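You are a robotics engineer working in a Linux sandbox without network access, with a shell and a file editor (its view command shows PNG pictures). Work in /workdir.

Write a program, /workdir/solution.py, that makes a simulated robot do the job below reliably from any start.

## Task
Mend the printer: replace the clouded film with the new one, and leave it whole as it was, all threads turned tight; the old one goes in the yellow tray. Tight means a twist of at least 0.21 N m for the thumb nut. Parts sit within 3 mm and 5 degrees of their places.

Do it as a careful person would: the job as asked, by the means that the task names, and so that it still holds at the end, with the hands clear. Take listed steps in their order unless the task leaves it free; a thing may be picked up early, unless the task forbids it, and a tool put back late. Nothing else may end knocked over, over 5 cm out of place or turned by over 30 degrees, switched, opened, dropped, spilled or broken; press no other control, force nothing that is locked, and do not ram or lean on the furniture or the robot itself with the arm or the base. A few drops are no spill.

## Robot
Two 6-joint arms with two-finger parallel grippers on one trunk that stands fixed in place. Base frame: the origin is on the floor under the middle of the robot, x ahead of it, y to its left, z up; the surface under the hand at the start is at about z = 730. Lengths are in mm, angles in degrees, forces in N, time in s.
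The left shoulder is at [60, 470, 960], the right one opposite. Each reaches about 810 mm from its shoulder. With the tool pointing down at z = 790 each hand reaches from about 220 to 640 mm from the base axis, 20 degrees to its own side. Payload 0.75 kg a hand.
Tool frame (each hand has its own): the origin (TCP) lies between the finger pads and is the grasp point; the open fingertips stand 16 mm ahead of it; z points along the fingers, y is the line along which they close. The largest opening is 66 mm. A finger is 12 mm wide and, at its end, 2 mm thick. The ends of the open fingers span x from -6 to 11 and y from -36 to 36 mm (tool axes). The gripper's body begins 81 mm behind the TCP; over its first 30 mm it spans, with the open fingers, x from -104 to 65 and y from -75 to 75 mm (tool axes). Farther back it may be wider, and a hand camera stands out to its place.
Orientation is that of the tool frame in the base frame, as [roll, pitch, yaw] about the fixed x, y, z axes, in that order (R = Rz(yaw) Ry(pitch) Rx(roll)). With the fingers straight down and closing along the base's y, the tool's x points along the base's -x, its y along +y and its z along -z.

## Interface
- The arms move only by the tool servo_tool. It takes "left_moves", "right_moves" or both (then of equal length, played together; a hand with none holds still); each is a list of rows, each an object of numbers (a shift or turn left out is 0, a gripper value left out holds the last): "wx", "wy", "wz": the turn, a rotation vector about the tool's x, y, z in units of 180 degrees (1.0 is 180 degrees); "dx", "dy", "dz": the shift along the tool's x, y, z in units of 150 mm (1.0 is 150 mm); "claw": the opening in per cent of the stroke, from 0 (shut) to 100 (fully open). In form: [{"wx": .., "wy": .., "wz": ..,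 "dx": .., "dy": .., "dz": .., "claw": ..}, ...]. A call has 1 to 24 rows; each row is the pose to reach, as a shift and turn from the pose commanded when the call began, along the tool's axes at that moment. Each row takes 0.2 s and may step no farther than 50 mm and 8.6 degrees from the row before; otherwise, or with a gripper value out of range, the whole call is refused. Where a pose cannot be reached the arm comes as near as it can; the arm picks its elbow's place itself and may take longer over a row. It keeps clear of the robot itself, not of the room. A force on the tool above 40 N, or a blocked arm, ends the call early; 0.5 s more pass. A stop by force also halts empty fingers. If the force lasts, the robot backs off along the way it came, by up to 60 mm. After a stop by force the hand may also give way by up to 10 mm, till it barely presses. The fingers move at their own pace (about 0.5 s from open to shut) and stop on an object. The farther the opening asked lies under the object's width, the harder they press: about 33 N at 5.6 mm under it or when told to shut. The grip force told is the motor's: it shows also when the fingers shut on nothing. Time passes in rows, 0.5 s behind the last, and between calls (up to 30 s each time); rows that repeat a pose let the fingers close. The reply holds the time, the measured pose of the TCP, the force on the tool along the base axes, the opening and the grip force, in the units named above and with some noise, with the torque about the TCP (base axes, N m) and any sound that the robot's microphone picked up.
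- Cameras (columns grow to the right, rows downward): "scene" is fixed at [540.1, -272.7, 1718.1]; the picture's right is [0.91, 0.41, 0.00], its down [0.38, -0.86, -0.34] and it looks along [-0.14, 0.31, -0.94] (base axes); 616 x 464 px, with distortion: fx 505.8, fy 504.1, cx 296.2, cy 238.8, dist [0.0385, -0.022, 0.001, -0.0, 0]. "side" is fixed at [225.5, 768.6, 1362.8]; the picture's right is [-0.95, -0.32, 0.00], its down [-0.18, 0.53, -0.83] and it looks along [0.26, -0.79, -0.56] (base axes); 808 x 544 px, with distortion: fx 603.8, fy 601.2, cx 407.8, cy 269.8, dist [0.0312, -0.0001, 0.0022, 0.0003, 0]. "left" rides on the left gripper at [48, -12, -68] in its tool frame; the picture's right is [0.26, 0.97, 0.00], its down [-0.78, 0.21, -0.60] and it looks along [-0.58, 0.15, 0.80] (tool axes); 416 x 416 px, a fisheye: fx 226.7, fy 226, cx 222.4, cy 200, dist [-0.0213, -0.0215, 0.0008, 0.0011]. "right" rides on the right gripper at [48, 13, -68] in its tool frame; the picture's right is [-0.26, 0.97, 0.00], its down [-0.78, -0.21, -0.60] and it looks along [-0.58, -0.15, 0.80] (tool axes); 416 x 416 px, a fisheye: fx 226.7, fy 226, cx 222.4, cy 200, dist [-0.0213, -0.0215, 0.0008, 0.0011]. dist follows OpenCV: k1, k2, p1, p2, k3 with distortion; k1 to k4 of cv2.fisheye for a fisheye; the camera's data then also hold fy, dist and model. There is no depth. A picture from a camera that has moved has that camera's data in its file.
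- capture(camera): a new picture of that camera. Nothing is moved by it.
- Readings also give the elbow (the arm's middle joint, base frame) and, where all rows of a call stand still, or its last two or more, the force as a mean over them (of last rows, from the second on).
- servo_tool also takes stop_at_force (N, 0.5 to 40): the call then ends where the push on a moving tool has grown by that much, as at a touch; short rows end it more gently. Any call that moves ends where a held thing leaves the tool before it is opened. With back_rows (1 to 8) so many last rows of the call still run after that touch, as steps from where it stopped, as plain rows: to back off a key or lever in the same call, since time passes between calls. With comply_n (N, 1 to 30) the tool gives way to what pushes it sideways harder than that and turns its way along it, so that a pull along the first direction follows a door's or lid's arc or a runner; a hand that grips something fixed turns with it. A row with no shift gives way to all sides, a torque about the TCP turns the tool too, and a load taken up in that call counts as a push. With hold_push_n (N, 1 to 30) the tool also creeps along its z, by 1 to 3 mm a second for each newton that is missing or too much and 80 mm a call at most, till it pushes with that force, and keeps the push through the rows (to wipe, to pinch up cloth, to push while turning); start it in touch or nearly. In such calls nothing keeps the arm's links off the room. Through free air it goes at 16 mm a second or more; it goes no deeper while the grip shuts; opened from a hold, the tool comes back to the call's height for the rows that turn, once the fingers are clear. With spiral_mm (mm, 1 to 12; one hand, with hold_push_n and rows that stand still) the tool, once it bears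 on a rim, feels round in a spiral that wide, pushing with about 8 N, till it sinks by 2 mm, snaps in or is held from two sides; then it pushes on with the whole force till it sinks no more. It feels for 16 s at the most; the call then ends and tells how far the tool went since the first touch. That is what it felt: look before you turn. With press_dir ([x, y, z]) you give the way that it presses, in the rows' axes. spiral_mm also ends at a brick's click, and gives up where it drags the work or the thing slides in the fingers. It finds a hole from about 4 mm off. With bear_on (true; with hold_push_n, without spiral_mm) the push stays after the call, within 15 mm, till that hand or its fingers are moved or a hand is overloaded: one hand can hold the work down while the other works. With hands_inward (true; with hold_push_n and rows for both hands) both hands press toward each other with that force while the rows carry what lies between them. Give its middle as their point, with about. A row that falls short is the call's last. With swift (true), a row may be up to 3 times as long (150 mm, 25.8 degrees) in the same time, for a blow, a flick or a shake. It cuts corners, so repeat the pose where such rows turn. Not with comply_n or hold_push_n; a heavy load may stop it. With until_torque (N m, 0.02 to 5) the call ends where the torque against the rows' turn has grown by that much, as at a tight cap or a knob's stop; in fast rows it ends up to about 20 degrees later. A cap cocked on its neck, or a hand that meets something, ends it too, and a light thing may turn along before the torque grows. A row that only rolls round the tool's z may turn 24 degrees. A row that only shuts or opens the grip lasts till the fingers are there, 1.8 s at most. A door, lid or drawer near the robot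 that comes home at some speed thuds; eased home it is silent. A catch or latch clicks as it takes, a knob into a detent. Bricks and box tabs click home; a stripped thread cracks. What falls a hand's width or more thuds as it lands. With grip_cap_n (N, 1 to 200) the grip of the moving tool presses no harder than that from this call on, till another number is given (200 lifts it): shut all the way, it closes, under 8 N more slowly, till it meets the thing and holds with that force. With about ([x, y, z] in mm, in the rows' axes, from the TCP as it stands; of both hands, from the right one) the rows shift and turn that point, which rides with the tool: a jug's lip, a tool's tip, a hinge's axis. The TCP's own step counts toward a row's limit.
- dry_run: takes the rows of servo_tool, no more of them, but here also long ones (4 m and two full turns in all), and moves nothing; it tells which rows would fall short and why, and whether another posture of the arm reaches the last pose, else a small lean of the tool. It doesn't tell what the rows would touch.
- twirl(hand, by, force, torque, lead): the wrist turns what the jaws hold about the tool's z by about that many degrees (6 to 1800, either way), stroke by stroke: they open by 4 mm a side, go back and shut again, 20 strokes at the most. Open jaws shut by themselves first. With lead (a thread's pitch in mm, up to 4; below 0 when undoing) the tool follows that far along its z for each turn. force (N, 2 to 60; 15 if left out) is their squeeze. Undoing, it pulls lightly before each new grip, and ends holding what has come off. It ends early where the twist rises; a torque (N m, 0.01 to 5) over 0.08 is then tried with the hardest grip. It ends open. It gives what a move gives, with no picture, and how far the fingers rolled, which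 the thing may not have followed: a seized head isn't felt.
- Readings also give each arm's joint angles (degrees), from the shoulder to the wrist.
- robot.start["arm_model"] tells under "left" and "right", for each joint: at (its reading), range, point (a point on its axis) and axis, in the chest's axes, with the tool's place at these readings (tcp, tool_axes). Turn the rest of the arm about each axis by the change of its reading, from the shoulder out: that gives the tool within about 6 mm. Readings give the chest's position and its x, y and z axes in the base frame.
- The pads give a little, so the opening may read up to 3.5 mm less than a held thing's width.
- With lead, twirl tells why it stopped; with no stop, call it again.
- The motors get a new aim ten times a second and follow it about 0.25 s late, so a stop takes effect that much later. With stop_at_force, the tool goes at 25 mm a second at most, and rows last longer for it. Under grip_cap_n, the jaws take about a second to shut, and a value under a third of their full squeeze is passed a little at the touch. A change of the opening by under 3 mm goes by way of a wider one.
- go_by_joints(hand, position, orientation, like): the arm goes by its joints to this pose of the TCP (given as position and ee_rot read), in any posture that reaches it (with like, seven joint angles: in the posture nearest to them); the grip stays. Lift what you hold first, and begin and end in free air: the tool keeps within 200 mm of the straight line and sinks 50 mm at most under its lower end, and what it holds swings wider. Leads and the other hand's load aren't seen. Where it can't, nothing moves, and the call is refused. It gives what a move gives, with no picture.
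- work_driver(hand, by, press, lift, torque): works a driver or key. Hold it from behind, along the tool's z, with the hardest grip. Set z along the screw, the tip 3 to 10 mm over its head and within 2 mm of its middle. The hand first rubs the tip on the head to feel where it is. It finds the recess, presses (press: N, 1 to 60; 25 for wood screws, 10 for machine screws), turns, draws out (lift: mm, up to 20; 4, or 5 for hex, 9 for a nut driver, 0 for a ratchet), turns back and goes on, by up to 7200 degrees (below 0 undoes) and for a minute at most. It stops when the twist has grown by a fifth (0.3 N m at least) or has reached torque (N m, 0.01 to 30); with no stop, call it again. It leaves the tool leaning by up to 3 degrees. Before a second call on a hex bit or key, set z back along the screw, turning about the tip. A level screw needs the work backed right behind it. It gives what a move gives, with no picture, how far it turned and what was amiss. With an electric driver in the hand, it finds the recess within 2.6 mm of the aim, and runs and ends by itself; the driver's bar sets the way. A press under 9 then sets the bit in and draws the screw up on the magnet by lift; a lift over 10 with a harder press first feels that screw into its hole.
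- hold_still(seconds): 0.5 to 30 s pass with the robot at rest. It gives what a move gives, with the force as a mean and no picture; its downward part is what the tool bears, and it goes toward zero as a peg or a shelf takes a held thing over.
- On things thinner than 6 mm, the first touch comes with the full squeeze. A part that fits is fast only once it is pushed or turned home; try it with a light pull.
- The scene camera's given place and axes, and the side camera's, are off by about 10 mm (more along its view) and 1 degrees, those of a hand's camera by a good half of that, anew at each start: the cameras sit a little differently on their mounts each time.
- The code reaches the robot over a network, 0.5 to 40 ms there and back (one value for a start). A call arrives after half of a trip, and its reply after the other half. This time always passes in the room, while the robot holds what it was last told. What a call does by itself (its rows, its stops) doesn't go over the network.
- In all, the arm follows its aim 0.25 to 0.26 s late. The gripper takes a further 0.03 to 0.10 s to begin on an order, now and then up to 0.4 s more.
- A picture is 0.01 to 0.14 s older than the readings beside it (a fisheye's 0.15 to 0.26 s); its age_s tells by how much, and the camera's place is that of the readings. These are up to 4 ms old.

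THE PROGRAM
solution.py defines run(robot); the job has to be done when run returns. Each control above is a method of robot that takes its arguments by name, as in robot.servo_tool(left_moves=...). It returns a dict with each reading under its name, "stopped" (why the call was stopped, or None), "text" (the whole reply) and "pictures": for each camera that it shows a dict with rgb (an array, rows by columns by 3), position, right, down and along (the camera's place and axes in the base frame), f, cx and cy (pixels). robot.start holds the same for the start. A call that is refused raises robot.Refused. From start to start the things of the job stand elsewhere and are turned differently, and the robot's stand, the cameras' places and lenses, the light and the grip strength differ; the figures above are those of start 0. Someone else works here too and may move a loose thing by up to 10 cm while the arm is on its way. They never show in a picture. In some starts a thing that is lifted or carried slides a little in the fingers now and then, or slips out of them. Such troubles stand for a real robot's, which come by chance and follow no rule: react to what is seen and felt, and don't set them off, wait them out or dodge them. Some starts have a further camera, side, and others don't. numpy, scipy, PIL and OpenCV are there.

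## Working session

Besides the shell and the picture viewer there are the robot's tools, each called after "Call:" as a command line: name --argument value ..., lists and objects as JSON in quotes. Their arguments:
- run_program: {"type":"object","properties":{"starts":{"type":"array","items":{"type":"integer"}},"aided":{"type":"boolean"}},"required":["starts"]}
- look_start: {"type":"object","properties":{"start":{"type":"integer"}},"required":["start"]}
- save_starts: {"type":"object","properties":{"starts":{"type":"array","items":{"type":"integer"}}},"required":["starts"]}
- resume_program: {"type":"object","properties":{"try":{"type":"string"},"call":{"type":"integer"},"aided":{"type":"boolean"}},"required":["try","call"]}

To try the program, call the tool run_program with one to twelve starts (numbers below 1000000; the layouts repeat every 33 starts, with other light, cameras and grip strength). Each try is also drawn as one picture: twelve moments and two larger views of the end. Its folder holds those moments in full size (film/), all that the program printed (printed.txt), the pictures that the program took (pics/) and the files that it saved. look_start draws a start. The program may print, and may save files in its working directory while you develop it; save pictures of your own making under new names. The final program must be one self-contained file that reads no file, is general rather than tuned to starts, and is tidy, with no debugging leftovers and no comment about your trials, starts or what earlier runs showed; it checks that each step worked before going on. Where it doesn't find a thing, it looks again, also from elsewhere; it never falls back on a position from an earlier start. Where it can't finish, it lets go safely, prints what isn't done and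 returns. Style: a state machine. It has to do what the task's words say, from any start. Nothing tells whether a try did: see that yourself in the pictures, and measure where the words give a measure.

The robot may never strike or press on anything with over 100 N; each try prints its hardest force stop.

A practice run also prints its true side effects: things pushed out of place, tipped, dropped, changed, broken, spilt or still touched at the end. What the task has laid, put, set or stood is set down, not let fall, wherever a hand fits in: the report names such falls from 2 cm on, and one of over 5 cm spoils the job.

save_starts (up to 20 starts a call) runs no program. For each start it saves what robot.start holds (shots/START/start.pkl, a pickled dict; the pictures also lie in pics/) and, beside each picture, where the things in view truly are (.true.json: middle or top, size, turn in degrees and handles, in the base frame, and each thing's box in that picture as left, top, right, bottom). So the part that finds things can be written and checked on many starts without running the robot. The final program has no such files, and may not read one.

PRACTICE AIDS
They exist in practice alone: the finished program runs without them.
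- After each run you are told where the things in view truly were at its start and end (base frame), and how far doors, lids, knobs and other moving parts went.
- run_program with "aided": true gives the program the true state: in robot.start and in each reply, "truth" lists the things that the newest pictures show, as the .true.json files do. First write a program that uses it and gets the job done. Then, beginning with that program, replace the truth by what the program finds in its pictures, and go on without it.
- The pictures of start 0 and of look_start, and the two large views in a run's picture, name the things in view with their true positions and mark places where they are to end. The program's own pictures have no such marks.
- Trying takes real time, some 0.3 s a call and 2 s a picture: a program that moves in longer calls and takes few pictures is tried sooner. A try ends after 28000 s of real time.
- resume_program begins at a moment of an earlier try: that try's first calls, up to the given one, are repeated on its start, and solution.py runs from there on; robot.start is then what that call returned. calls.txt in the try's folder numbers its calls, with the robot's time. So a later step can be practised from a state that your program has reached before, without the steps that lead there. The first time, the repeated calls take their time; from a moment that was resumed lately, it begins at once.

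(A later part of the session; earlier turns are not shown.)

Call:
run_program --starts '[747,748,749,750,751,752,753,754,755,756,757,758]'

```text
start 747: the program ran to its end; ended at 700 s after 477 calls; force stops 0; side effects: none; picture: runs/056_start747/film.png
truly, at the start (base frame, mm): new film middle [513.0, -184.0, 740.0], turned -31.0 degrees; vat frame middle [433.0, 25.0, 809.0], turned -90.0 degrees; thumb nut middle [433.0, 111.0, 832.0], turned -90.0 degrees; thumb nut middle [433.0, -61.0, 832.0], turned -90.0 degrees; clouded film middle [423.0, 25.0, 800.0], turned -90.0 degrees; yellow tray top [405.0, 275.0, 734.0], turned -90.0 degrees; yellow tray middle [405.0, 275.0, 742.0], turned -90.0 degrees; small printer middle [455.0, 25.0, 837.0], turned -90.0 degrees; vat film leaflet middle [688.0, 186.0, 863.0], turned -96.0 degrees
truly, at the end (base frame, mm): new film middle [422.0, 26.0, 800.0], turned -90.0 degrees; vat frame middle [432.0, 25.0, 809.0], turned -90.0 degrees; thumb nut middle [433.0, 111.0, 832.0], turned -137.0 degrees; thumb nut middle [432.0, -61.0, 832.0], turned 76.0 degrees; clouded film middle [410.0, 276.0, 744.0], turned 0.0 degrees; yellow tray top [405.0, 275.0, 734.0], turned -90.0 degrees; deckhouse middle [460.0, -548.0, 747.0], turned -95.0 degrees; printed van middle [335.0, 565.0, 739.0], turned 10.0 degrees; magnet tin middle [455.0, 560.0, 738.0], turned -98.0 degrees; ballast block middle [380.0, -575.0, 739.0], turned -82.0 degrees; towing bollard middle [545.0, -505.0, 743.0], turned -98.0 degrees; brown parts box right side middle [383.0, 666.0, 731.0], turned to 0.0 degrees (shut 90.0, open 0.0); towing winch middle [550.0, -585.0, 744.0], turned -80.0 degrees; brown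 parts box right back ear middle [467.0, 666.0, 731.0], turned to 0.0 degrees (shut 90.0, open 0.0); yellow tray middle [405.0, 275.0, 742.0], turned -90.0 degrees; brown parts box right lid wing middle [549.0, 677.0, 731.0], turned to 0.0 degrees (shut 90.0, open 0.0)
truly, parts that move: brown parts box right side turns from 90 (shut) to 0 (open) degrees: 0 at the start, 0 to 0 on the way, 0 at the end; brown parts box right back ear turns from 90 (shut) to 0 (open) degrees: 0 at the start, 0 to 0 on the way, 0 at the end; brown parts box right front ear turns from 90 (shut) to 0 (open) degrees: -0 at the start, -0 to -0 on the way, -0 at the end; brown parts box right lid wing turns from 90 (shut) to 0 (open) degrees: 0 at the start, 0 to 0 on the way, 0 at the end; brown parts box back wall turns from 90 (shut) to 0 (open) degrees: -0 at the start, -0 to -0 on the way, -0 at the end; brown parts box front wall turns from 90 (shut) to 0 (open) degrees: -0 at the start, -0 to -0 on the way, -0 at the end
The new film is in, both thumb nuts are tight, and the clouded film lies in the tray.

start 748: the program ran to its end; ended at 677 s after 453 calls; force stops 0; side effects: none; picture: runs/056_start748/film.png
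truly, at the start (base frame, mm): new film middle [434.0, -384.0, 740.0], turned 104.0 degrees; vat frame middle [383.0, -75.0, 809.0], turned -90.0 degrees; thumb nut middle [383.0, 11.0, 832.0], turned -90.0 degrees; thumb nut middle [383.0, -161.0, 832.0], turned -90.0 degrees; clouded film middle [373.0, -75.0, 800.0], turned -90.0 degrees; yellow tray top [355.0, 175.0, 734.0], turned -90.0 degrees; small printer middle [405.0, -75.0, 837.0], turned -90.0 degrees; yellow tray middle [355.0, 175.0, 742.0], turned -90.0 degrees; vat film leaflet middle [694.0, 91.0, 863.0], turned -95.0 degrees; sealed resin bottle middle [740.0, -300.0, 822.0], turned -98.0 degrees
truly, at the end (base frame, mm): new film middle [373.0, -75.0, 800.0], turned -90.0 degrees; vat frame middle [383.0, -75.0, 809.0], turned -90.0 degrees; thumb nut middle [383.0, 11.0, 832.0], turned 5.0 degrees; thumb nut middle [383.0, -161.0, 832.0], turned 70.0 degrees; clouded film middle [358.0, 171.0, 744.0], turned 180.0 degrees; yellow tray top [355.0, 175.0, 734.0], turned -90.0 degrees; magnet tin middle [405.0, 460.0, 738.0], turned -98.0 degrees; brown parts box right back ear middle [417.0, 566.0, 731.0], turned to 0.0 degrees (shut 90.0, open 0.0); brown parts box right side middle [333.0, 566.0, 731.0], turned to 0.0 degrees (shut 90.0, open 0.0); printed van middle [285.0, 465.0, 739.0], turned 10.0 degrees; deckhouse middle [410.0, -648.0, 747.0], turned -95.0 degrees; towing bollard middle [495.0, -605.0, 743.0], turned -98.0 degrees; brown parts box right lid wing middle [499.0, 577.0, 731.0], turned to 0.0 degrees (shut 90.0, open 0.0); brown parts box back wall middle [418.0, 670.0, 731.0], turned to -0.0 degrees (shut 90.0, open 0.0); ballast block middle [330.0, -675.0, 739.0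], turned -82.0 degrees; brown parts box middle [333.0, 670.0, 731.0], turned -90.0 degrees
truly, parts that move: brown parts box right back ear turns from 90 (shut) to 0 (open) degrees: 0 at the start, 0 to 0 on the way, 0 at the end; brown parts box right side turns from 90 (shut) to 0 (open) degrees: 0 at the start, 0 to 0 on the way, 0 at the end; brown parts box right lid wing turns from 90 (shut) to 0 (open) degrees: 0 at the start, 0 to 0 on the way, 0 at the end; brown parts box right front ear turns from 90 (shut) to 0 (open) degrees: -0 at the start, -0 to -0 on the way, -0 at the end; brown parts box back wall turns from 90 (shut) to 0 (open) degrees: -0 at the start, -0 to -0 on the way, -0 at the end; brown parts box lid turns from 90 (shut) to 0 (open) degrees: -0 at the start, -0 to -0 on the way, -0 at the end; brown parts box front wall turns from 90 (shut) to 0 (open) degrees: -0 at the start, -0 to -0 on the way, -0 at the end
pick: the frame has moved
The new film is in, both thumb nuts are tight, and the clouded film lies in the tray.

start 749: the program ran to its end; ended at 654 s after 442 calls; force stops 0; side effects: none; picture: runs/056_start749/film.png
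truly, at the start (base frame, mm): new film middle [472.0, -256.0, 740.0], turned -130.0 degrees; vat frame middle [383.0, -25.0, 809.0], turned -90.0 degrees; thumb nut middle [383.0, 61.0, 832.0], turned -90.0 degrees; thumb nut middle [383.0, -111.0, 832.0], turned -90.0 degrees; clouded film middle [373.0, -25.0, 800.0], turned -90.0 degrees; yellow tray top [355.0, 225.0, 734.0], turned -90.0 degrees; yellow tray middle [355.0, 225.0, 742.0], turned -90.0 degrees; small printer middle [405.0, -25.0, 837.0], turned -90.0 degrees; vat film leaflet middle [648.0, 248.0, 863.0], turned -83.0 degrees; sealed resin bottle middle [740.0, -250.0, 822.0], turned -98.0 degrees
truly, at the end (base frame, mm): new film middle [374.0, -25.0, 800.0], turned -90.0 degrees; vat frame middle [384.0, -24.0, 809.0], turned -90.0 degrees; thumb nut middle [383.0, 61.0, 832.0], turned 6.0 degrees; thumb nut middle [383.0, -111.0, 832.0], turned 17.0 degrees; clouded film middle [360.0, 226.0, 744.0], turned 0.0 degrees; yellow tray top [355.0, 225.0, 734.0], turned -90.0 degrees; magnet tin middle [405.0, 510.0, 738.0], turned -98.0 degrees; deckhouse middle [410.0, -598.0, 747.0], turned -95.0 degrees; printed van middle [285.0, 515.0, 739.0], turned 10.0 degrees; towing bollard middle [495.0, -555.0, 743.0], turned -98.0 degrees; ballast block middle [330.0, -625.0, 739.0], turned -82.0 degrees; brown parts box right lid wing middle [499.0, 627.0, 731.0], turned to 0.0 degrees (shut 90.0, open 0.0); towing winch middle [500.0, -635.0, 744.0], turned -80.0 degrees; vat film leaflet middle [648.0, 248.0, 863.0], turned -83.0 degrees; yellow tray middle [355.0, 225.0, 742.0], turned -90.0 degrees
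truly, parts that move: brown parts box right back ear turns from 90 (shut) to 0 (open) degrees: 0 at the start, 0 to 0 on the way, 0 at the end; brown parts box right side turns from 90 (shut) to 0 (open) degrees: 0 at the start, 0 to 0 on the way, 0 at the end; brown parts box right lid wing turns from 90 (shut) to 0 (open) degrees: 0 at the start, 0 to 0 on the way, 0 at the end; brown parts box right front ear turns from 90 (shut) to 0 (open) degrees: -0 at the start, -0 to -0 on the way, -0 at the end; brown parts box back wall turns from 90 (shut) to 0 (open) degrees: -0 at the start, -0 to -0 on the way, -0 at the end; brown parts box lid turns from 90 (shut) to 0 (open) degrees: -0 at the start, -0 to -0 on the way, -0 at the end; brown parts box lid flap turns from 90 (shut) to 0 (open) degrees: 0 at the start, 0 to 0 on the way, 0 at the end
pick: the clouded film does not show in the hand
The new film is in, both thumb nuts are tight, and the clouded film lies in the tray.

start 750: the program ran to its end; ended at 546 s after 337 calls; force stops 0; side effects: none; picture: runs/056_start750/film.png
truly, at the start (base frame, mm): new film middle [555.0, -188.0, 740.0], turned -65.0 degrees; vat frame middle [483.0, 75.0, 809.0], turned -90.0 degrees; thumb nut middle [483.0, 161.0, 832.0], turned -90.0 degrees; thumb nut middle [483.0, -11.0, 832.0], turned -90.0 degrees; clouded film middle [473.0, 75.0, 800.0], turned -90.0 degrees; yellow tray top [455.0, 325.0, 734.0], turned -90.0 degrees; small printer middle [505.0, 75.0, 837.0], turned -90.0 degrees; yellow tray middle [455.0, 325.0, 742.0], turned -90.0 degrees
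truly, at the end (base frame, mm): new film middle [555.0, -188.0, 740.0], turned -65.0 degrees; vat frame middle [323.0, -28.0, 749.0], turned -90.0 degrees; thumb nut middle [331.0, 146.0, 740.0], turned -2.0 degrees; thumb nut middle [437.0, -90.0, 740.0], turned -27.0 degrees; clouded film middle [313.0, -28.0, 740.0], turned -90.0 degrees; yellow tray top [455.0, 325.0, 734.0], turned -90.0 degrees; ballast block middle [430.0, -525.0, 739.0], turned -82.0 degrees; printed van middle [385.0, 615.0, 739.0], turned 10.0 degrees; deckhouse middle [510.0, -498.0, 747.0], turned -95.0 degrees; magnet tin middle [505.0, 610.0, 738.0], turned -98.0 degrees; yellow tray middle [455.0, 325.0, 742.0], turned -90.0 degrees; towing winch middle [600.0, -535.0, 744.0], turned -80.0 degrees; towing bollard middle [595.0, -455.0, 743.0], turned -98.0 degrees; brown parts box right front ear middle [347.0, 716.0, 731.0], turned to -0.0 degrees (shut 90.0, open 0.0); brown parts box right side middle [433.0, 716.0, 731.0], turned to 0.0 degrees (shut 90.0, open 0.0); brown parts box right back ear middle [517.0, 716.0, 731.0], turned to 0.0 degrees (shut 90.0, open 0.0)
truly, parts that move: brown parts box right side turns from 90 (shut) to 0 (open) degrees: 0 at the start, 0 to 0 on the way, 0 at the end; brown parts box right front ear turns from 90 (shut) to 0 (open) degrees: -0 at the start, -0 to -0 on the way, -0 at the end; brown parts box right back ear turns from 90 (shut) to 0 (open) degrees: 0 at the start, 0 to 0 on the way, 0 at the end
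pick: the printer is not where it was
find_printer: the printer is not in sight
find_printer: the printer is not in sight
find_printer: the printer is not in sight
find_printer: the printer is not in sight
find_printer: the printer is not in sight
find_printer: the printer is not in sight
find_printer: the printer is not in sight
find_printer: the printer is not in sight
The printer is not mended.
Not done: the clouded film is not laid in the tray.
Not done: the new film is not fitted.
Not done: the frame is not fitted.
Not done: the right thumb nut is not screwed on tight.
Not done: the left thumb nut is not screwed on tight.

start 751: the program ran to its end; ended at 637 s after 433 calls; force stops 0; side effects: none; picture: runs/056_start751/film.png
truly, at the start (base frame, mm): new film middle [375.0, -249.0, 740.0], turned -165.0 degrees; vat frame middle [383.0, 25.0, 809.0], turned -90.0 degrees; thumb nut middle [383.0, 111.0, 832.0], turned -90.0 degrees; thumb nut middle [383.0, -61.0, 832.0], turned -90.0 degrees; clouded film middle [373.0, 25.0, 800.0], turned -90.0 degrees; yellow tray top [355.0, 275.0, 734.0], turned -90.0 degrees; small printer middle [405.0, 25.0, 837.0], turned -90.0 degrees; yellow tray middle [355.0, 275.0, 742.0], turned -90.0 degrees; vat film leaflet middle [640.0, 211.0, 863.0], turned -90.0 degrees
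truly, at the end (base frame, mm): new film middle [372.0, 25.0, 800.0], turned -90.0 degrees; vat frame middle [383.0, 25.0, 809.0], turned -90.0 degrees; thumb nut middle [383.0, 111.0, 832.0], turned 8.0 degrees; thumb nut middle [383.0, -61.0, 832.0], turned 18.0 degrees; clouded film middle [359.0, 278.0, 744.0], turned 0.0 degrees; yellow tray top [355.0, 275.0, 734.0], turned -90.0 degrees; deckhouse middle [410.0, -548.0, 747.0], turned -95.0 degrees; towing bollard middle [495.0, -505.0, 743.0], turned -98.0 degrees; magnet tin middle [405.0, 560.0, 738.0], turned -98.0 degrees; ballast block middle [330.0, -575.0, 739.0], turned -82.0 degrees; towing winch middle [500.0, -585.0, 744.0], turned -80.0 degrees; printed van middle [285.0, 565.0, 739.0], turned 10.0 degrees; brown parts box right back ear middle [417.0, 666.0, 731.0], turned to 0.0 degrees (shut 90.0, open 0.0); brown parts box right side middle [333.0, 666.0, 731.0], turned to 0.0 degrees (shut 90.0, open 0.0); brown parts box right lid wing middle [499.0, 677.0, 731.0], turned to 0.0 degrees (shut 90.0, open 0.0); brown parts box right front ear middle [247.0, 666.0, 731.0], turned to -0.0 degrees (shut 90.0, open 0.0)
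truly, parts that move: brown parts box right back ear turns from 90 (shut) to 0 (open) degrees: 0 at the start, 0 to 0 on the way, 0 at the end; brown parts box right side turns from 90 (shut) to 0 (open) degrees: 0 at the start, 0 to 0 on the way, 0 at the end; brown parts box right lid wing turns from 90 (shut) to 0 (open) degrees: 0 at the start, 0 to 0 on the way, 0 at the end; brown parts box right front ear turns from 90 (shut) to 0 (open) degrees: -0 at the start, -0 to -0 on the way, -0 at the end; brown parts box back wall turns from 90 (shut) to 0 (open) degrees: -0 at the start, -0 to -0 on the way, -0 at the end
The new film is in, both thumb nuts are tight, and the clouded film lies in the tray.

start 752: the program ran to its end; ended at 875 s after 566 calls; force stops 0; side effects: none; picture: runs/056_start752/film.png
truly, at the start (base frame, mm): new film middle [509.0, -315.0, 740.0], turned 146.0 degrees; vat frame middle [433.0, -75.0, 809.0], turned -90.0 degrees; thumb nut middle [433.0, 11.0, 832.0], turned -90.0 degrees; thumb nut middle [433.0, -161.0, 832.0], turned -90.0 degrees; clouded film middle [423.0, -75.0, 800.0], turned -90.0 degrees; yellow tray top [405.0, 175.0, 734.0], turned -90.0 degrees; small printer middle [455.0, -75.0, 837.0], turned -90.0 degrees; yellow tray middle [405.0, 175.0, 742.0], turned -90.0 degrees
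truly, at the end (base frame, mm): new film middle [423.0, -75.0, 800.0], turned -90.0 degrees; vat frame middle [433.0, -73.0, 809.0], turned -90.0 degrees; thumb nut middle [432.0, 12.0, 832.0], turned -5.0 degrees; thumb nut middle [433.0, -160.0, 832.0], turned -173.0 degrees; clouded film middle [409.0, 169.0, 744.0], turned -180.0 degrees; yellow tray top [405.0, 175.0, 734.0], turned -90.0 degrees; magnet tin middle [455.0, 460.0, 738.0], turned -98.0 degrees; printed van middle [335.0, 465.0, 739.0], turned 10.0 degrees; brown parts box right side middle [383.0, 566.0, 731.0], turned to 0.0 degrees (shut 90.0, open 0.0); brown parts box right back ear middle [467.0, 566.0, 731.0], turned to 0.0 degrees (shut 90.0, open 0.0); brown parts box right front ear middle [297.0, 566.0, 731.0], turned to -0.0 degrees (shut 90.0, open 0.0); deckhouse middle [460.0, -648.0, 747.0], turned -95.0 degrees; towing bollard middle [545.0, -605.0, 743.0], turned -98.0 degrees; brown parts box right lid wing middle [549.0, 577.0, 731.0], turned to 0.0 degrees (shut 90.0, open 0.0); brown parts box middle [383.0, 670.0, 731.0], turned -90.0 degrees; brown parts box back wall middle [468.0, 670.0, 731.0], turned to -0.0 degrees (shut 90.0, open 0.0)
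truly, parts that move: brown parts box right side turns from 90 (shut) to 0 (open) degrees: 0 at the start, 0 to 0 on the way, 0 at the end; brown parts box right back ear turns from 90 (shut) to 0 (open) degrees: 0 at the start, 0 to 0 on the way, 0 at the end; brown parts box right front ear turns from 90 (shut) to 0 (open) degrees: -0 at the start, -0 to -0 on the way, -0 at the end; brown parts box right lid wing turns from 90 (shut) to 0 (open) degrees: 0 at the start, 0 to 0 on the way, 0 at the end; brown parts box back wall turns from 90 (shut) to 0 (open) degrees: -0 at the start, -0 to -0 on the way, -0 at the end; brown parts box front wall turns from 90 (shut) to 0 (open) degrees: -0 at the start, -0 to -0 on the way, -0 at the end
The new film is in, both thumb nuts are tight, and the clouded film lies in the tray.

start 753: the program ran to its end; ended at 989 s after 669 calls; force stops 0; side effects: none; picture: runs/056_start753/film.png
truly, at the start (base frame, mm): new film middle [505.0, -257.0, 740.0], turned -176.0 degrees; vat frame middle [483.0, -75.0, 809.0], turned -90.0 degrees; thumb nut middle [483.0, 11.0, 832.0], turned -90.0 degrees; thumb nut middle [483.0, -161.0, 832.0], turned -90.0 degrees; clouded film middle [473.0, -75.0, 800.0], turned -90.0 degrees; yellow tray top [455.0, 175.0, 734.0], turned -90.0 degrees; small printer middle [505.0, -75.0, 837.0], turned -90.0 degrees; yellow tray middle [455.0, 175.0, 742.0], turned -90.0 degrees; vat film leaflet middle [738.0, 217.0, 863.0], turned -97.0 degrees; printed van middle [385.0, 465.0, 739.0], turned 10.0 degrees
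truly, at the end (base frame, mm): new film middle [472.0, -73.0, 800.0], turned -91.0 degrees; vat frame middle [483.0, -74.0, 809.0], turned -90.0 degrees; thumb nut middle [482.0, 12.0, 832.0], turned -96.0 degrees; thumb nut middle [482.0, -160.0, 832.0], turned 65.0 degrees; clouded film middle [465.0, 176.0, 744.0], turned 0.0 degrees; yellow tray top [455.0, 175.0, 734.0], turned -90.0 degrees; magnet tin middle [505.0, 460.0, 738.0], turned -98.0 degrees; deckhouse middle [510.0, -648.0, 747.0], turned -95.0 degrees; ballast block middle [430.0, -675.0, 739.0], turned -82.0 degrees; towing bollard middle [595.0, -605.0, 743.0], turned -98.0 degrees; towing winch middle [600.0, -685.0, 744.0], turned -80.0 degrees
truly, parts that move: brown parts box right side turns from 90 (shut) to 0 (open) degrees: 0 at the start, 0 to 0 on the way, 0 at the end; brown parts box right front ear turns from 90 (shut) to 0 (open) degrees: -0 at the start, -0 to -0 on the way, -0 at the end; brown parts box right back ear turns from 90 (shut) to 0 (open) degrees: 0 at the start, 0 to 0 on the way, 0 at the end; brown parts box front wall turns from 90 (shut) to 0 (open) degrees: -0 at the start, -0 to -0 on the way, -0 at the end; brown parts box wall top turns from 90 (shut) to 0 (open) degrees: -0 at the start, -0 to -0 on the way, -0 at the end; brown parts box inner wall turns from 90 (shut) to 0 (open) degrees: 0 at the start, 0 to 0 on the way, 0 at the end; brown parts box back wall turns from 90 (shut) to 0 (open) degrees: -0 at the start, -0 to -0 on the way, -0 at the end; brown parts box right lid wing turns from 90 (shut) to 0 (open) degrees: 0 at the start, 0 to 0 on the way, 0 at the end
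The new film is in, both thumb nuts are tight, and the clouded film lies in the tray.

start 754: the program ran to its end; ended at 651 s after 432 calls; force stops 0; side effects: none; picture: runs/056_start754/film.png
truly, at the start (base frame, mm): new film middle [450.0, -334.0, 740.0], turned 170.0 degrees; vat frame middle [383.0, -75.0, 809.0], turned -90.0 degrees; thumb nut middle [383.0, 11.0, 832.0], turned -90.0 degrees; thumb nut middle [383.0, -161.0, 832.0], turned -90.0 degrees; clouded film middle [373.0, -75.0, 800.0], turned -90.0 degrees; yellow tray top [355.0, 175.0, 734.0], turned -90.0 degrees; yellow tray middle [355.0, 175.0, 742.0], turned -90.0 degrees; small printer middle [405.0, -75.0, 837.0], turned -90.0 degrees; vat film leaflet middle [699.0, 174.0, 863.0], turned -90.0 degrees
truly, at the end (base frame, mm): new film middle [373.0, -73.0, 800.0], turned -90.0 degrees; vat frame middle [383.0, -75.0, 809.0], turned -90.0 degrees; thumb nut middle [382.0, 12.0, 832.0], turned 0.0 degrees; thumb nut middle [383.0, -160.0, 832.0], turned 10.0 degrees; clouded film middle [355.0, 165.0, 744.0], turned 179.0 degrees; yellow tray top [355.0, 175.0, 734.0], turned -90.0 degrees; magnet tin middle [405.0, 460.0, 738.0], turned -98.0 degrees; brown parts box right back ear middle [417.0, 566.0, 731.0], turned to 0.0 degrees (shut 90.0, open 0.0); brown parts box right side middle [333.0, 566.0, 731.0], turned to 0.0 degrees (shut 90.0, open 0.0); printed van middle [285.0, 465.0, 739.0], turned 10.0 degrees; brown parts box right lid wing middle [499.0, 577.0, 731.0], turned to 0.0 degrees (shut 90.0, open 0.0); deckhouse middle [410.0, -648.0, 747.0], turned -95.0 degrees; towing bollard middle [495.0, -605.0, 743.0], turned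 -98.0 degrees; brown parts box right front ear middle [246.0, 566.0, 731.0], turned to -0.0 degrees (shut 90.0, open 0.0); brown parts box back wall middle [417.0, 670.0, 731.0], turned to -0.0 degrees (shut 90.0, open 0.0); ballast block middle [330.0, -675.0, 739.0], turned -82.0 degrees
truly, parts that move: brown parts box right back ear turns from 90 (shut) to 0 (open) degrees: 0 at the start, 0 to 0 on the way, 0 at the end; brown parts box right side turns from 90 (shut) to 0 (open) degrees: 0 at the start, 0 to 0 on the way, 0 at the end; brown parts box right lid wing turns from 90 (shut) to 0 (open) degrees: 0 at the start, 0 to 0 on the way, 0 at the end; brown parts box right front ear turns from 90 (shut) to 0 (open) degrees: -0 at the start, -0 to -0 on the way, -0 at the end; brown parts box back wall turns from 90 (shut) to 0 (open) degrees: -0 at the start, -0 to -0 on the way, -0 at the end; brown parts box lid turns from 90 (shut) to 0 (open) degrees: -0 at the start, -0 to -0 on the way, -0 at the end
The new film is in, both thumb nuts are tight, and the clouded film lies in the tray.

start 755: the program ran to its end; ended at 937 s after 601 calls; force stops 0; side effects: none; picture: runs/056_start755/film.png
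truly, at the start (base frame, mm): new film middle [371.0, -154.0, 740.0], turned -82.0 degrees; vat frame middle [433.0, 75.0, 809.0], turned -90.0 degrees; thumb nut middle [433.0, 161.0, 832.0], turned -90.0 degrees; thumb nut middle [433.0, -11.0, 832.0], turned -90.0 degrees; clouded film middle [423.0, 75.0, 800.0], turned -90.0 degrees; yellow tray top [405.0, 325.0, 734.0], turned -90.0 degrees; small printer middle [455.0, 75.0, 837.0], turned -90.0 degrees; yellow tray middle [405.0, 325.0, 742.0], turned -90.0 degrees; vat film leaflet middle [679.0, 220.0, 863.0], turned -92.0 degrees
truly, at the end (base frame, mm): new film middle [423.0, 76.0, 800.0], turned -90.0 degrees; vat frame middle [433.0, 74.0, 809.0], turned -90.0 degrees; thumb nut middle [432.0, 161.0, 832.0], turned 46.0 degrees; thumb nut middle [433.0, -11.0, 832.0], turned 57.0 degrees; clouded film middle [410.0, 327.0, 744.0], turned 0.0 degrees; yellow tray top [405.0, 325.0, 734.0], turned -90.0 degrees; deckhouse middle [460.0, -498.0, 747.0], turned -95.0 degrees; ballast block middle [380.0, -525.0, 739.0], turned -82.0 degrees; magnet tin middle [455.0, 610.0, 738.0], turned -98.0 degrees; printed van middle [335.0, 615.0, 739.0], turned 10.0 degrees; towing winch middle [550.0, -535.0, 744.0], turned -80.0 degrees; towing bollard middle [545.0, -455.0, 743.0], turned -98.0 degrees; yellow tray middle [405.0, 325.0, 742.0], turned -90.0 degrees; brown parts box right side middle [383.0, 716.0, 731.0], turned to 0.0 degrees (shut 90.0, open 0.0); brown parts box right back ear middle [467.0, 716.0, 731.0], turned to 0.0 degrees (shut 90.0, open 0.0); brown parts box right lid wing middle [549.0, 727.0, 731.0], turned to 0.0 degrees (shut 90.0, open 0.0)
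truly, parts that move: brown parts box right side turns from 90 (shut) to 0 (open) degrees: 0 at the start, 0 to 0 on the way, 0 at the end; brown parts box right back ear turns from 90 (shut) to 0 (open) degrees: 0 at the start, 0 to 0 on the way, 0 at the end; brown parts box right front ear turns from 90 (shut) to 0 (open) degrees: -0 at the start, -0 to -0 on the way, -0 at the end; brown parts box right lid wing turns from 90 (shut) to 0 (open) degrees: 0 at the start, 0 to 0 on the way, 0 at the end
The new film is in, both thumb nuts are tight, and the clouded film lies in the tray.

start 756: the program ran to its end; ended at 730 s after 466 calls; force stops 0; side effects: none; picture: runs/056_start756/film.png
truly, at the start (base frame, mm): new film middle [388.0, -182.0, 740.0], turned 156.0 degrees; vat frame middle [383.0, 75.0, 809.0], turned -90.0 degrees; thumb nut middle [383.0, 161.0, 832.0], turned -90.0 degrees; thumb nut middle [383.0, -11.0, 832.0], turned -90.0 degrees; clouded film middle [373.0, 75.0, 800.0], turned -90.0 degrees; yellow tray top [355.0, 325.0, 734.0], turned -90.0 degrees; small printer middle [405.0, 75.0, 837.0], turned -90.0 degrees; yellow tray middle [355.0, 325.0, 742.0], turned -90.0 degrees; vat film leaflet middle [697.0, 272.0, 863.0], turned -88.0 degrees; magnet tin middle [405.0, 610.0, 738.0], turned -98.0 degrees; printed van middle [285.0, 615.0, 739.0], turned 10.0 degrees
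truly, at the end (base frame, mm): new film middle [372.0, 75.0, 800.0], turned -91.0 degrees; vat frame middle [382.0, 76.0, 809.0], turned -90.0 degrees; thumb nut middle [383.0, 161.0, 832.0], turned 13.0 degrees; thumb nut middle [382.0, -11.0, 832.0], turned -156.0 degrees; clouded film middle [359.0, 327.0, 744.0], turned 0.0 degrees; yellow tray top [355.0, 325.0, 734.0], turned -90.0 degrees; deckhouse middle [410.0, -498.0, 747.0], turned -95.0 degrees; ballast block middle [330.0, -525.0, 739.0], turned -82.0 degrees; towing winch middle [500.0, -535.0, 744.0], turned -80.0 degrees; towing bollard middle [495.0, -455.0, 743.0], turned -98.0 degrees; magnet tin middle [405.0, 610.0, 738.0], turned -98.0 degrees; printed van middle [285.0, 615.0, 739.0], turned 10.0 degrees; yellow tray middle [355.0, 325.0, 742.0], turned -90.0 degrees; brown parts box right back ear middle [417.0, 716.0, 731.0], turned to 0.0 degrees (shut 90.0, open 0.0); brown parts box right side middle [333.0, 716.0, 731.0], turned to 0.0 degrees (shut 90.0, open 0.0); brown parts box right lid wing middle [499.0, 727.0, 731.0], turned to 0.0 degrees (shut 90.0, open 0.0)
truly, parts that move: brown parts box right back ear turns from 90 (shut) to 0 (open) degrees: 0 at the start, 0 to 0 on the way, 0 at the end; brown parts box right side turns from 90 (shut) to 0 (open) degrees: 0 at the start, 0 to 0 on the way, 0 at the end; brown parts box right lid wing turns from 90 (shut) to 0 (open) degrees: 0 at the start, 0 to 0 on the way, 0 at the end; brown parts box right front ear turns from 90 (shut) to 0 (open) degrees: -0 at the start, -0 to -0 on the way, -0 at the end
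pick: the new film does not show in the hand
recover: stopped in row 1 (right hand): the held thing left the tool; the commanded pose is now the measured one
The new film is in, both thumb nuts are tight, and the clouded film lies in the tray.

start 757: the program ran to its end; ended at 637 s after 420 calls; force stops 0; side effects: none; picture: runs/056_start757/film.png
truly, at the start (base frame, mm): new film middle [400.0, -179.0, 740.0], turned 10.0 degrees; vat frame middle [383.0, 25.0, 809.0], turned -90.0 degrees; thumb nut middle [383.0, 111.0, 832.0], turned -90.0 degrees; thumb nut middle [383.0, -61.0, 832.0], turned -90.0 degrees; clouded film middle [373.0, 25.0, 800.0], turned -90.0 degrees; yellow tray top [355.0, 275.0, 734.0], turned -90.0 degrees; small printer middle [405.0, 25.0, 837.0], turned -90.0 degrees; yellow tray middle [355.0, 275.0, 742.0], turned -90.0 degrees; vat film leaflet middle [672.0, 218.0, 863.0], turned -80.0 degrees
truly, at the end (base frame, mm): new film middle [372.0, 24.0, 800.0], turned -90.0 degrees; vat frame middle [384.0, 26.0, 809.0], turned -90.0 degrees; thumb nut middle [383.0, 111.0, 832.0], turned -110.0 degrees; thumb nut middle [383.0, -61.0, 832.0], turned 51.0 degrees; clouded film middle [360.0, 277.0, 744.0], turned 0.0 degrees; yellow tray top [355.0, 275.0, 734.0], turned -90.0 degrees; deckhouse middle [410.0, -548.0, 747.0], turned -95.0 degrees; magnet tin middle [405.0, 560.0, 738.0], turned -98.0 degrees; towing bollard middle [495.0, -505.0, 743.0], turned -98.0 degrees; towing winch middle [500.0, -585.0, 744.0], turned -80.0 degrees; printed van middle [285.0, 565.0, 739.0], turned 10.0 degrees; brown parts box right back ear middle [417.0, 666.0, 731.0], turned to 0.0 degrees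 (shut 90.0, open 0.0); brown parts box right side middle [333.0, 666.0, 731.0], turned to 0.0 degrees (shut 90.0, open 0.0); brown parts box right lid wing middle [499.0, 677.0, 731.0], turned to 0.0 degrees (shut 90.0, open 0.0); yellow tray middle [355.0, 275.0, 742.0], turned -90.0 degrees; brown parts box back wall middle [418.0, 770.0, 731.0], turned to -0.0 degrees (shut 90.0, open 0.0)
truly, parts that move: brown parts box right back ear turns from 90 (shut) to 0 (open) degrees: 0 at the start, 0 to 0 on the way, 0 at the end; brown parts box right side turns from 90 (shut) to 0 (open) degrees: 0 at the start, 0 to 0 on the way, 0 at the end; brown parts box right lid wing turns from 90 (shut) to 0 (open) degrees: 0 at the start, 0 to 0 on the way, 0 at the end; brown parts box right front ear turns from 90 (shut) to 0 (open) degrees: -0 at the start, -0 to -0 on the way, -0 at the end; brown parts box back wall turns from 90 (shut) to 0 (open) degrees: -0 at the start, -0 to -0 on the way, -0 at the end
The new film is in, both thumb nuts are tight, and the clouded film lies in the tray.

start 758: the program ran to its end; ended at 877 s after 573 calls; force stops 0; side effects: none; picture: runs/056_start758/film.png
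truly, at the start (base frame, mm): new film middle [382.0, -390.0, 740.0], turned -163.0 degrees; vat frame middle [433.0, -75.0, 809.0], turned -90.0 degrees; thumb nut middle [433.0, 11.0, 832.0], turned -90.0 degrees; thumb nut middle [433.0, -161.0, 832.0], turned -90.0 degrees; clouded film middle [423.0, -75.0, 800.0], turned -90.0 degrees; yellow tray top [405.0, 175.0, 734.0], turned -90.0 degrees; yellow tray middle [405.0, 175.0, 742.0], turned -90.0 degrees; small printer middle [455.0, -75.0, 837.0], turned -90.0 degrees; vat film leaflet middle [696.0, 90.0, 863.0], turned -93.0 degrees; towing bollard middle [545.0, -605.0, 743.0], turned -98.0 degrees; sealed resin bottle middle [790.0, -300.0, 822.0], turned -98.0 degrees; deckhouse middle [460.0, -648.0, 747.0], turned -95.0 degrees
truly, at the end (base frame, mm): new film middle [422.0, -74.0, 800.0], turned -90.0 degrees; vat frame middle [432.0, -73.0, 809.0], turned -90.0 degrees; thumb nut middle [431.0, 12.0, 832.0], turned -1.0 degrees; thumb nut middle [432.0, -160.0, 832.0], turned 69.0 degrees; clouded film middle [409.0, 172.0, 744.0], turned 180.0 degrees; yellow tray top [405.0, 175.0, 734.0], turned -90.0 degrees; printed van middle [335.0, 465.0, 739.0], turned 10.0 degrees; magnet tin middle [455.0, 460.0, 738.0], turned -98.0 degrees; deckhouse middle [460.0, -648.0, 747.0], turned -95.0 degrees; towing bollard middle [545.0, -605.0, 743.0], turned -98.0 degrees; ballast block middle [380.0, -675.0, 739.0], turned -82.0 degrees; towing winch middle [550.0, -685.0, 744.0], turned -80.0 degrees
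truly, parts that move: brown parts box right side turns from 90 (shut) to 0 (open) degrees: 0 at the start, 0 to 0 on the way, 0 at the end; brown parts box right back ear turns from 90 (shut) to 0 (open) degrees: 0 at the start, 0 to 0 on the way, 0 at the end; brown parts box right front ear turns from 90 (shut) to 0 (open) degrees: -0 at the start, -0 to -0 on the way, -0 at the end; brown parts box back wall turns from 90 (shut) to 0 (open) degrees: -0 at the start, -0 to -0 on the way, -0 at the end; brown parts box front wall turns from 90 (shut) to 0 (open) degrees: -0 at the start, -0 to -0 on the way, -0 at the end; brown parts box wall top turns from 90 (shut) to 0 (open) degrees: -0 at the start, -0 to -0 on the way, -0 at the end; brown parts box right lid wing turns from 90 (shut) to 0 (open) degrees: 0 at the start, 0 to 0 on the way, 0 at the end; brown parts box lid turns from 90 (shut) to 0 (open) degrees: -0 at the start, -0 to -0 on the way, -0 at the end
The new film is in, both thumb nuts are tight, and the clouded film lies in the tray.
```

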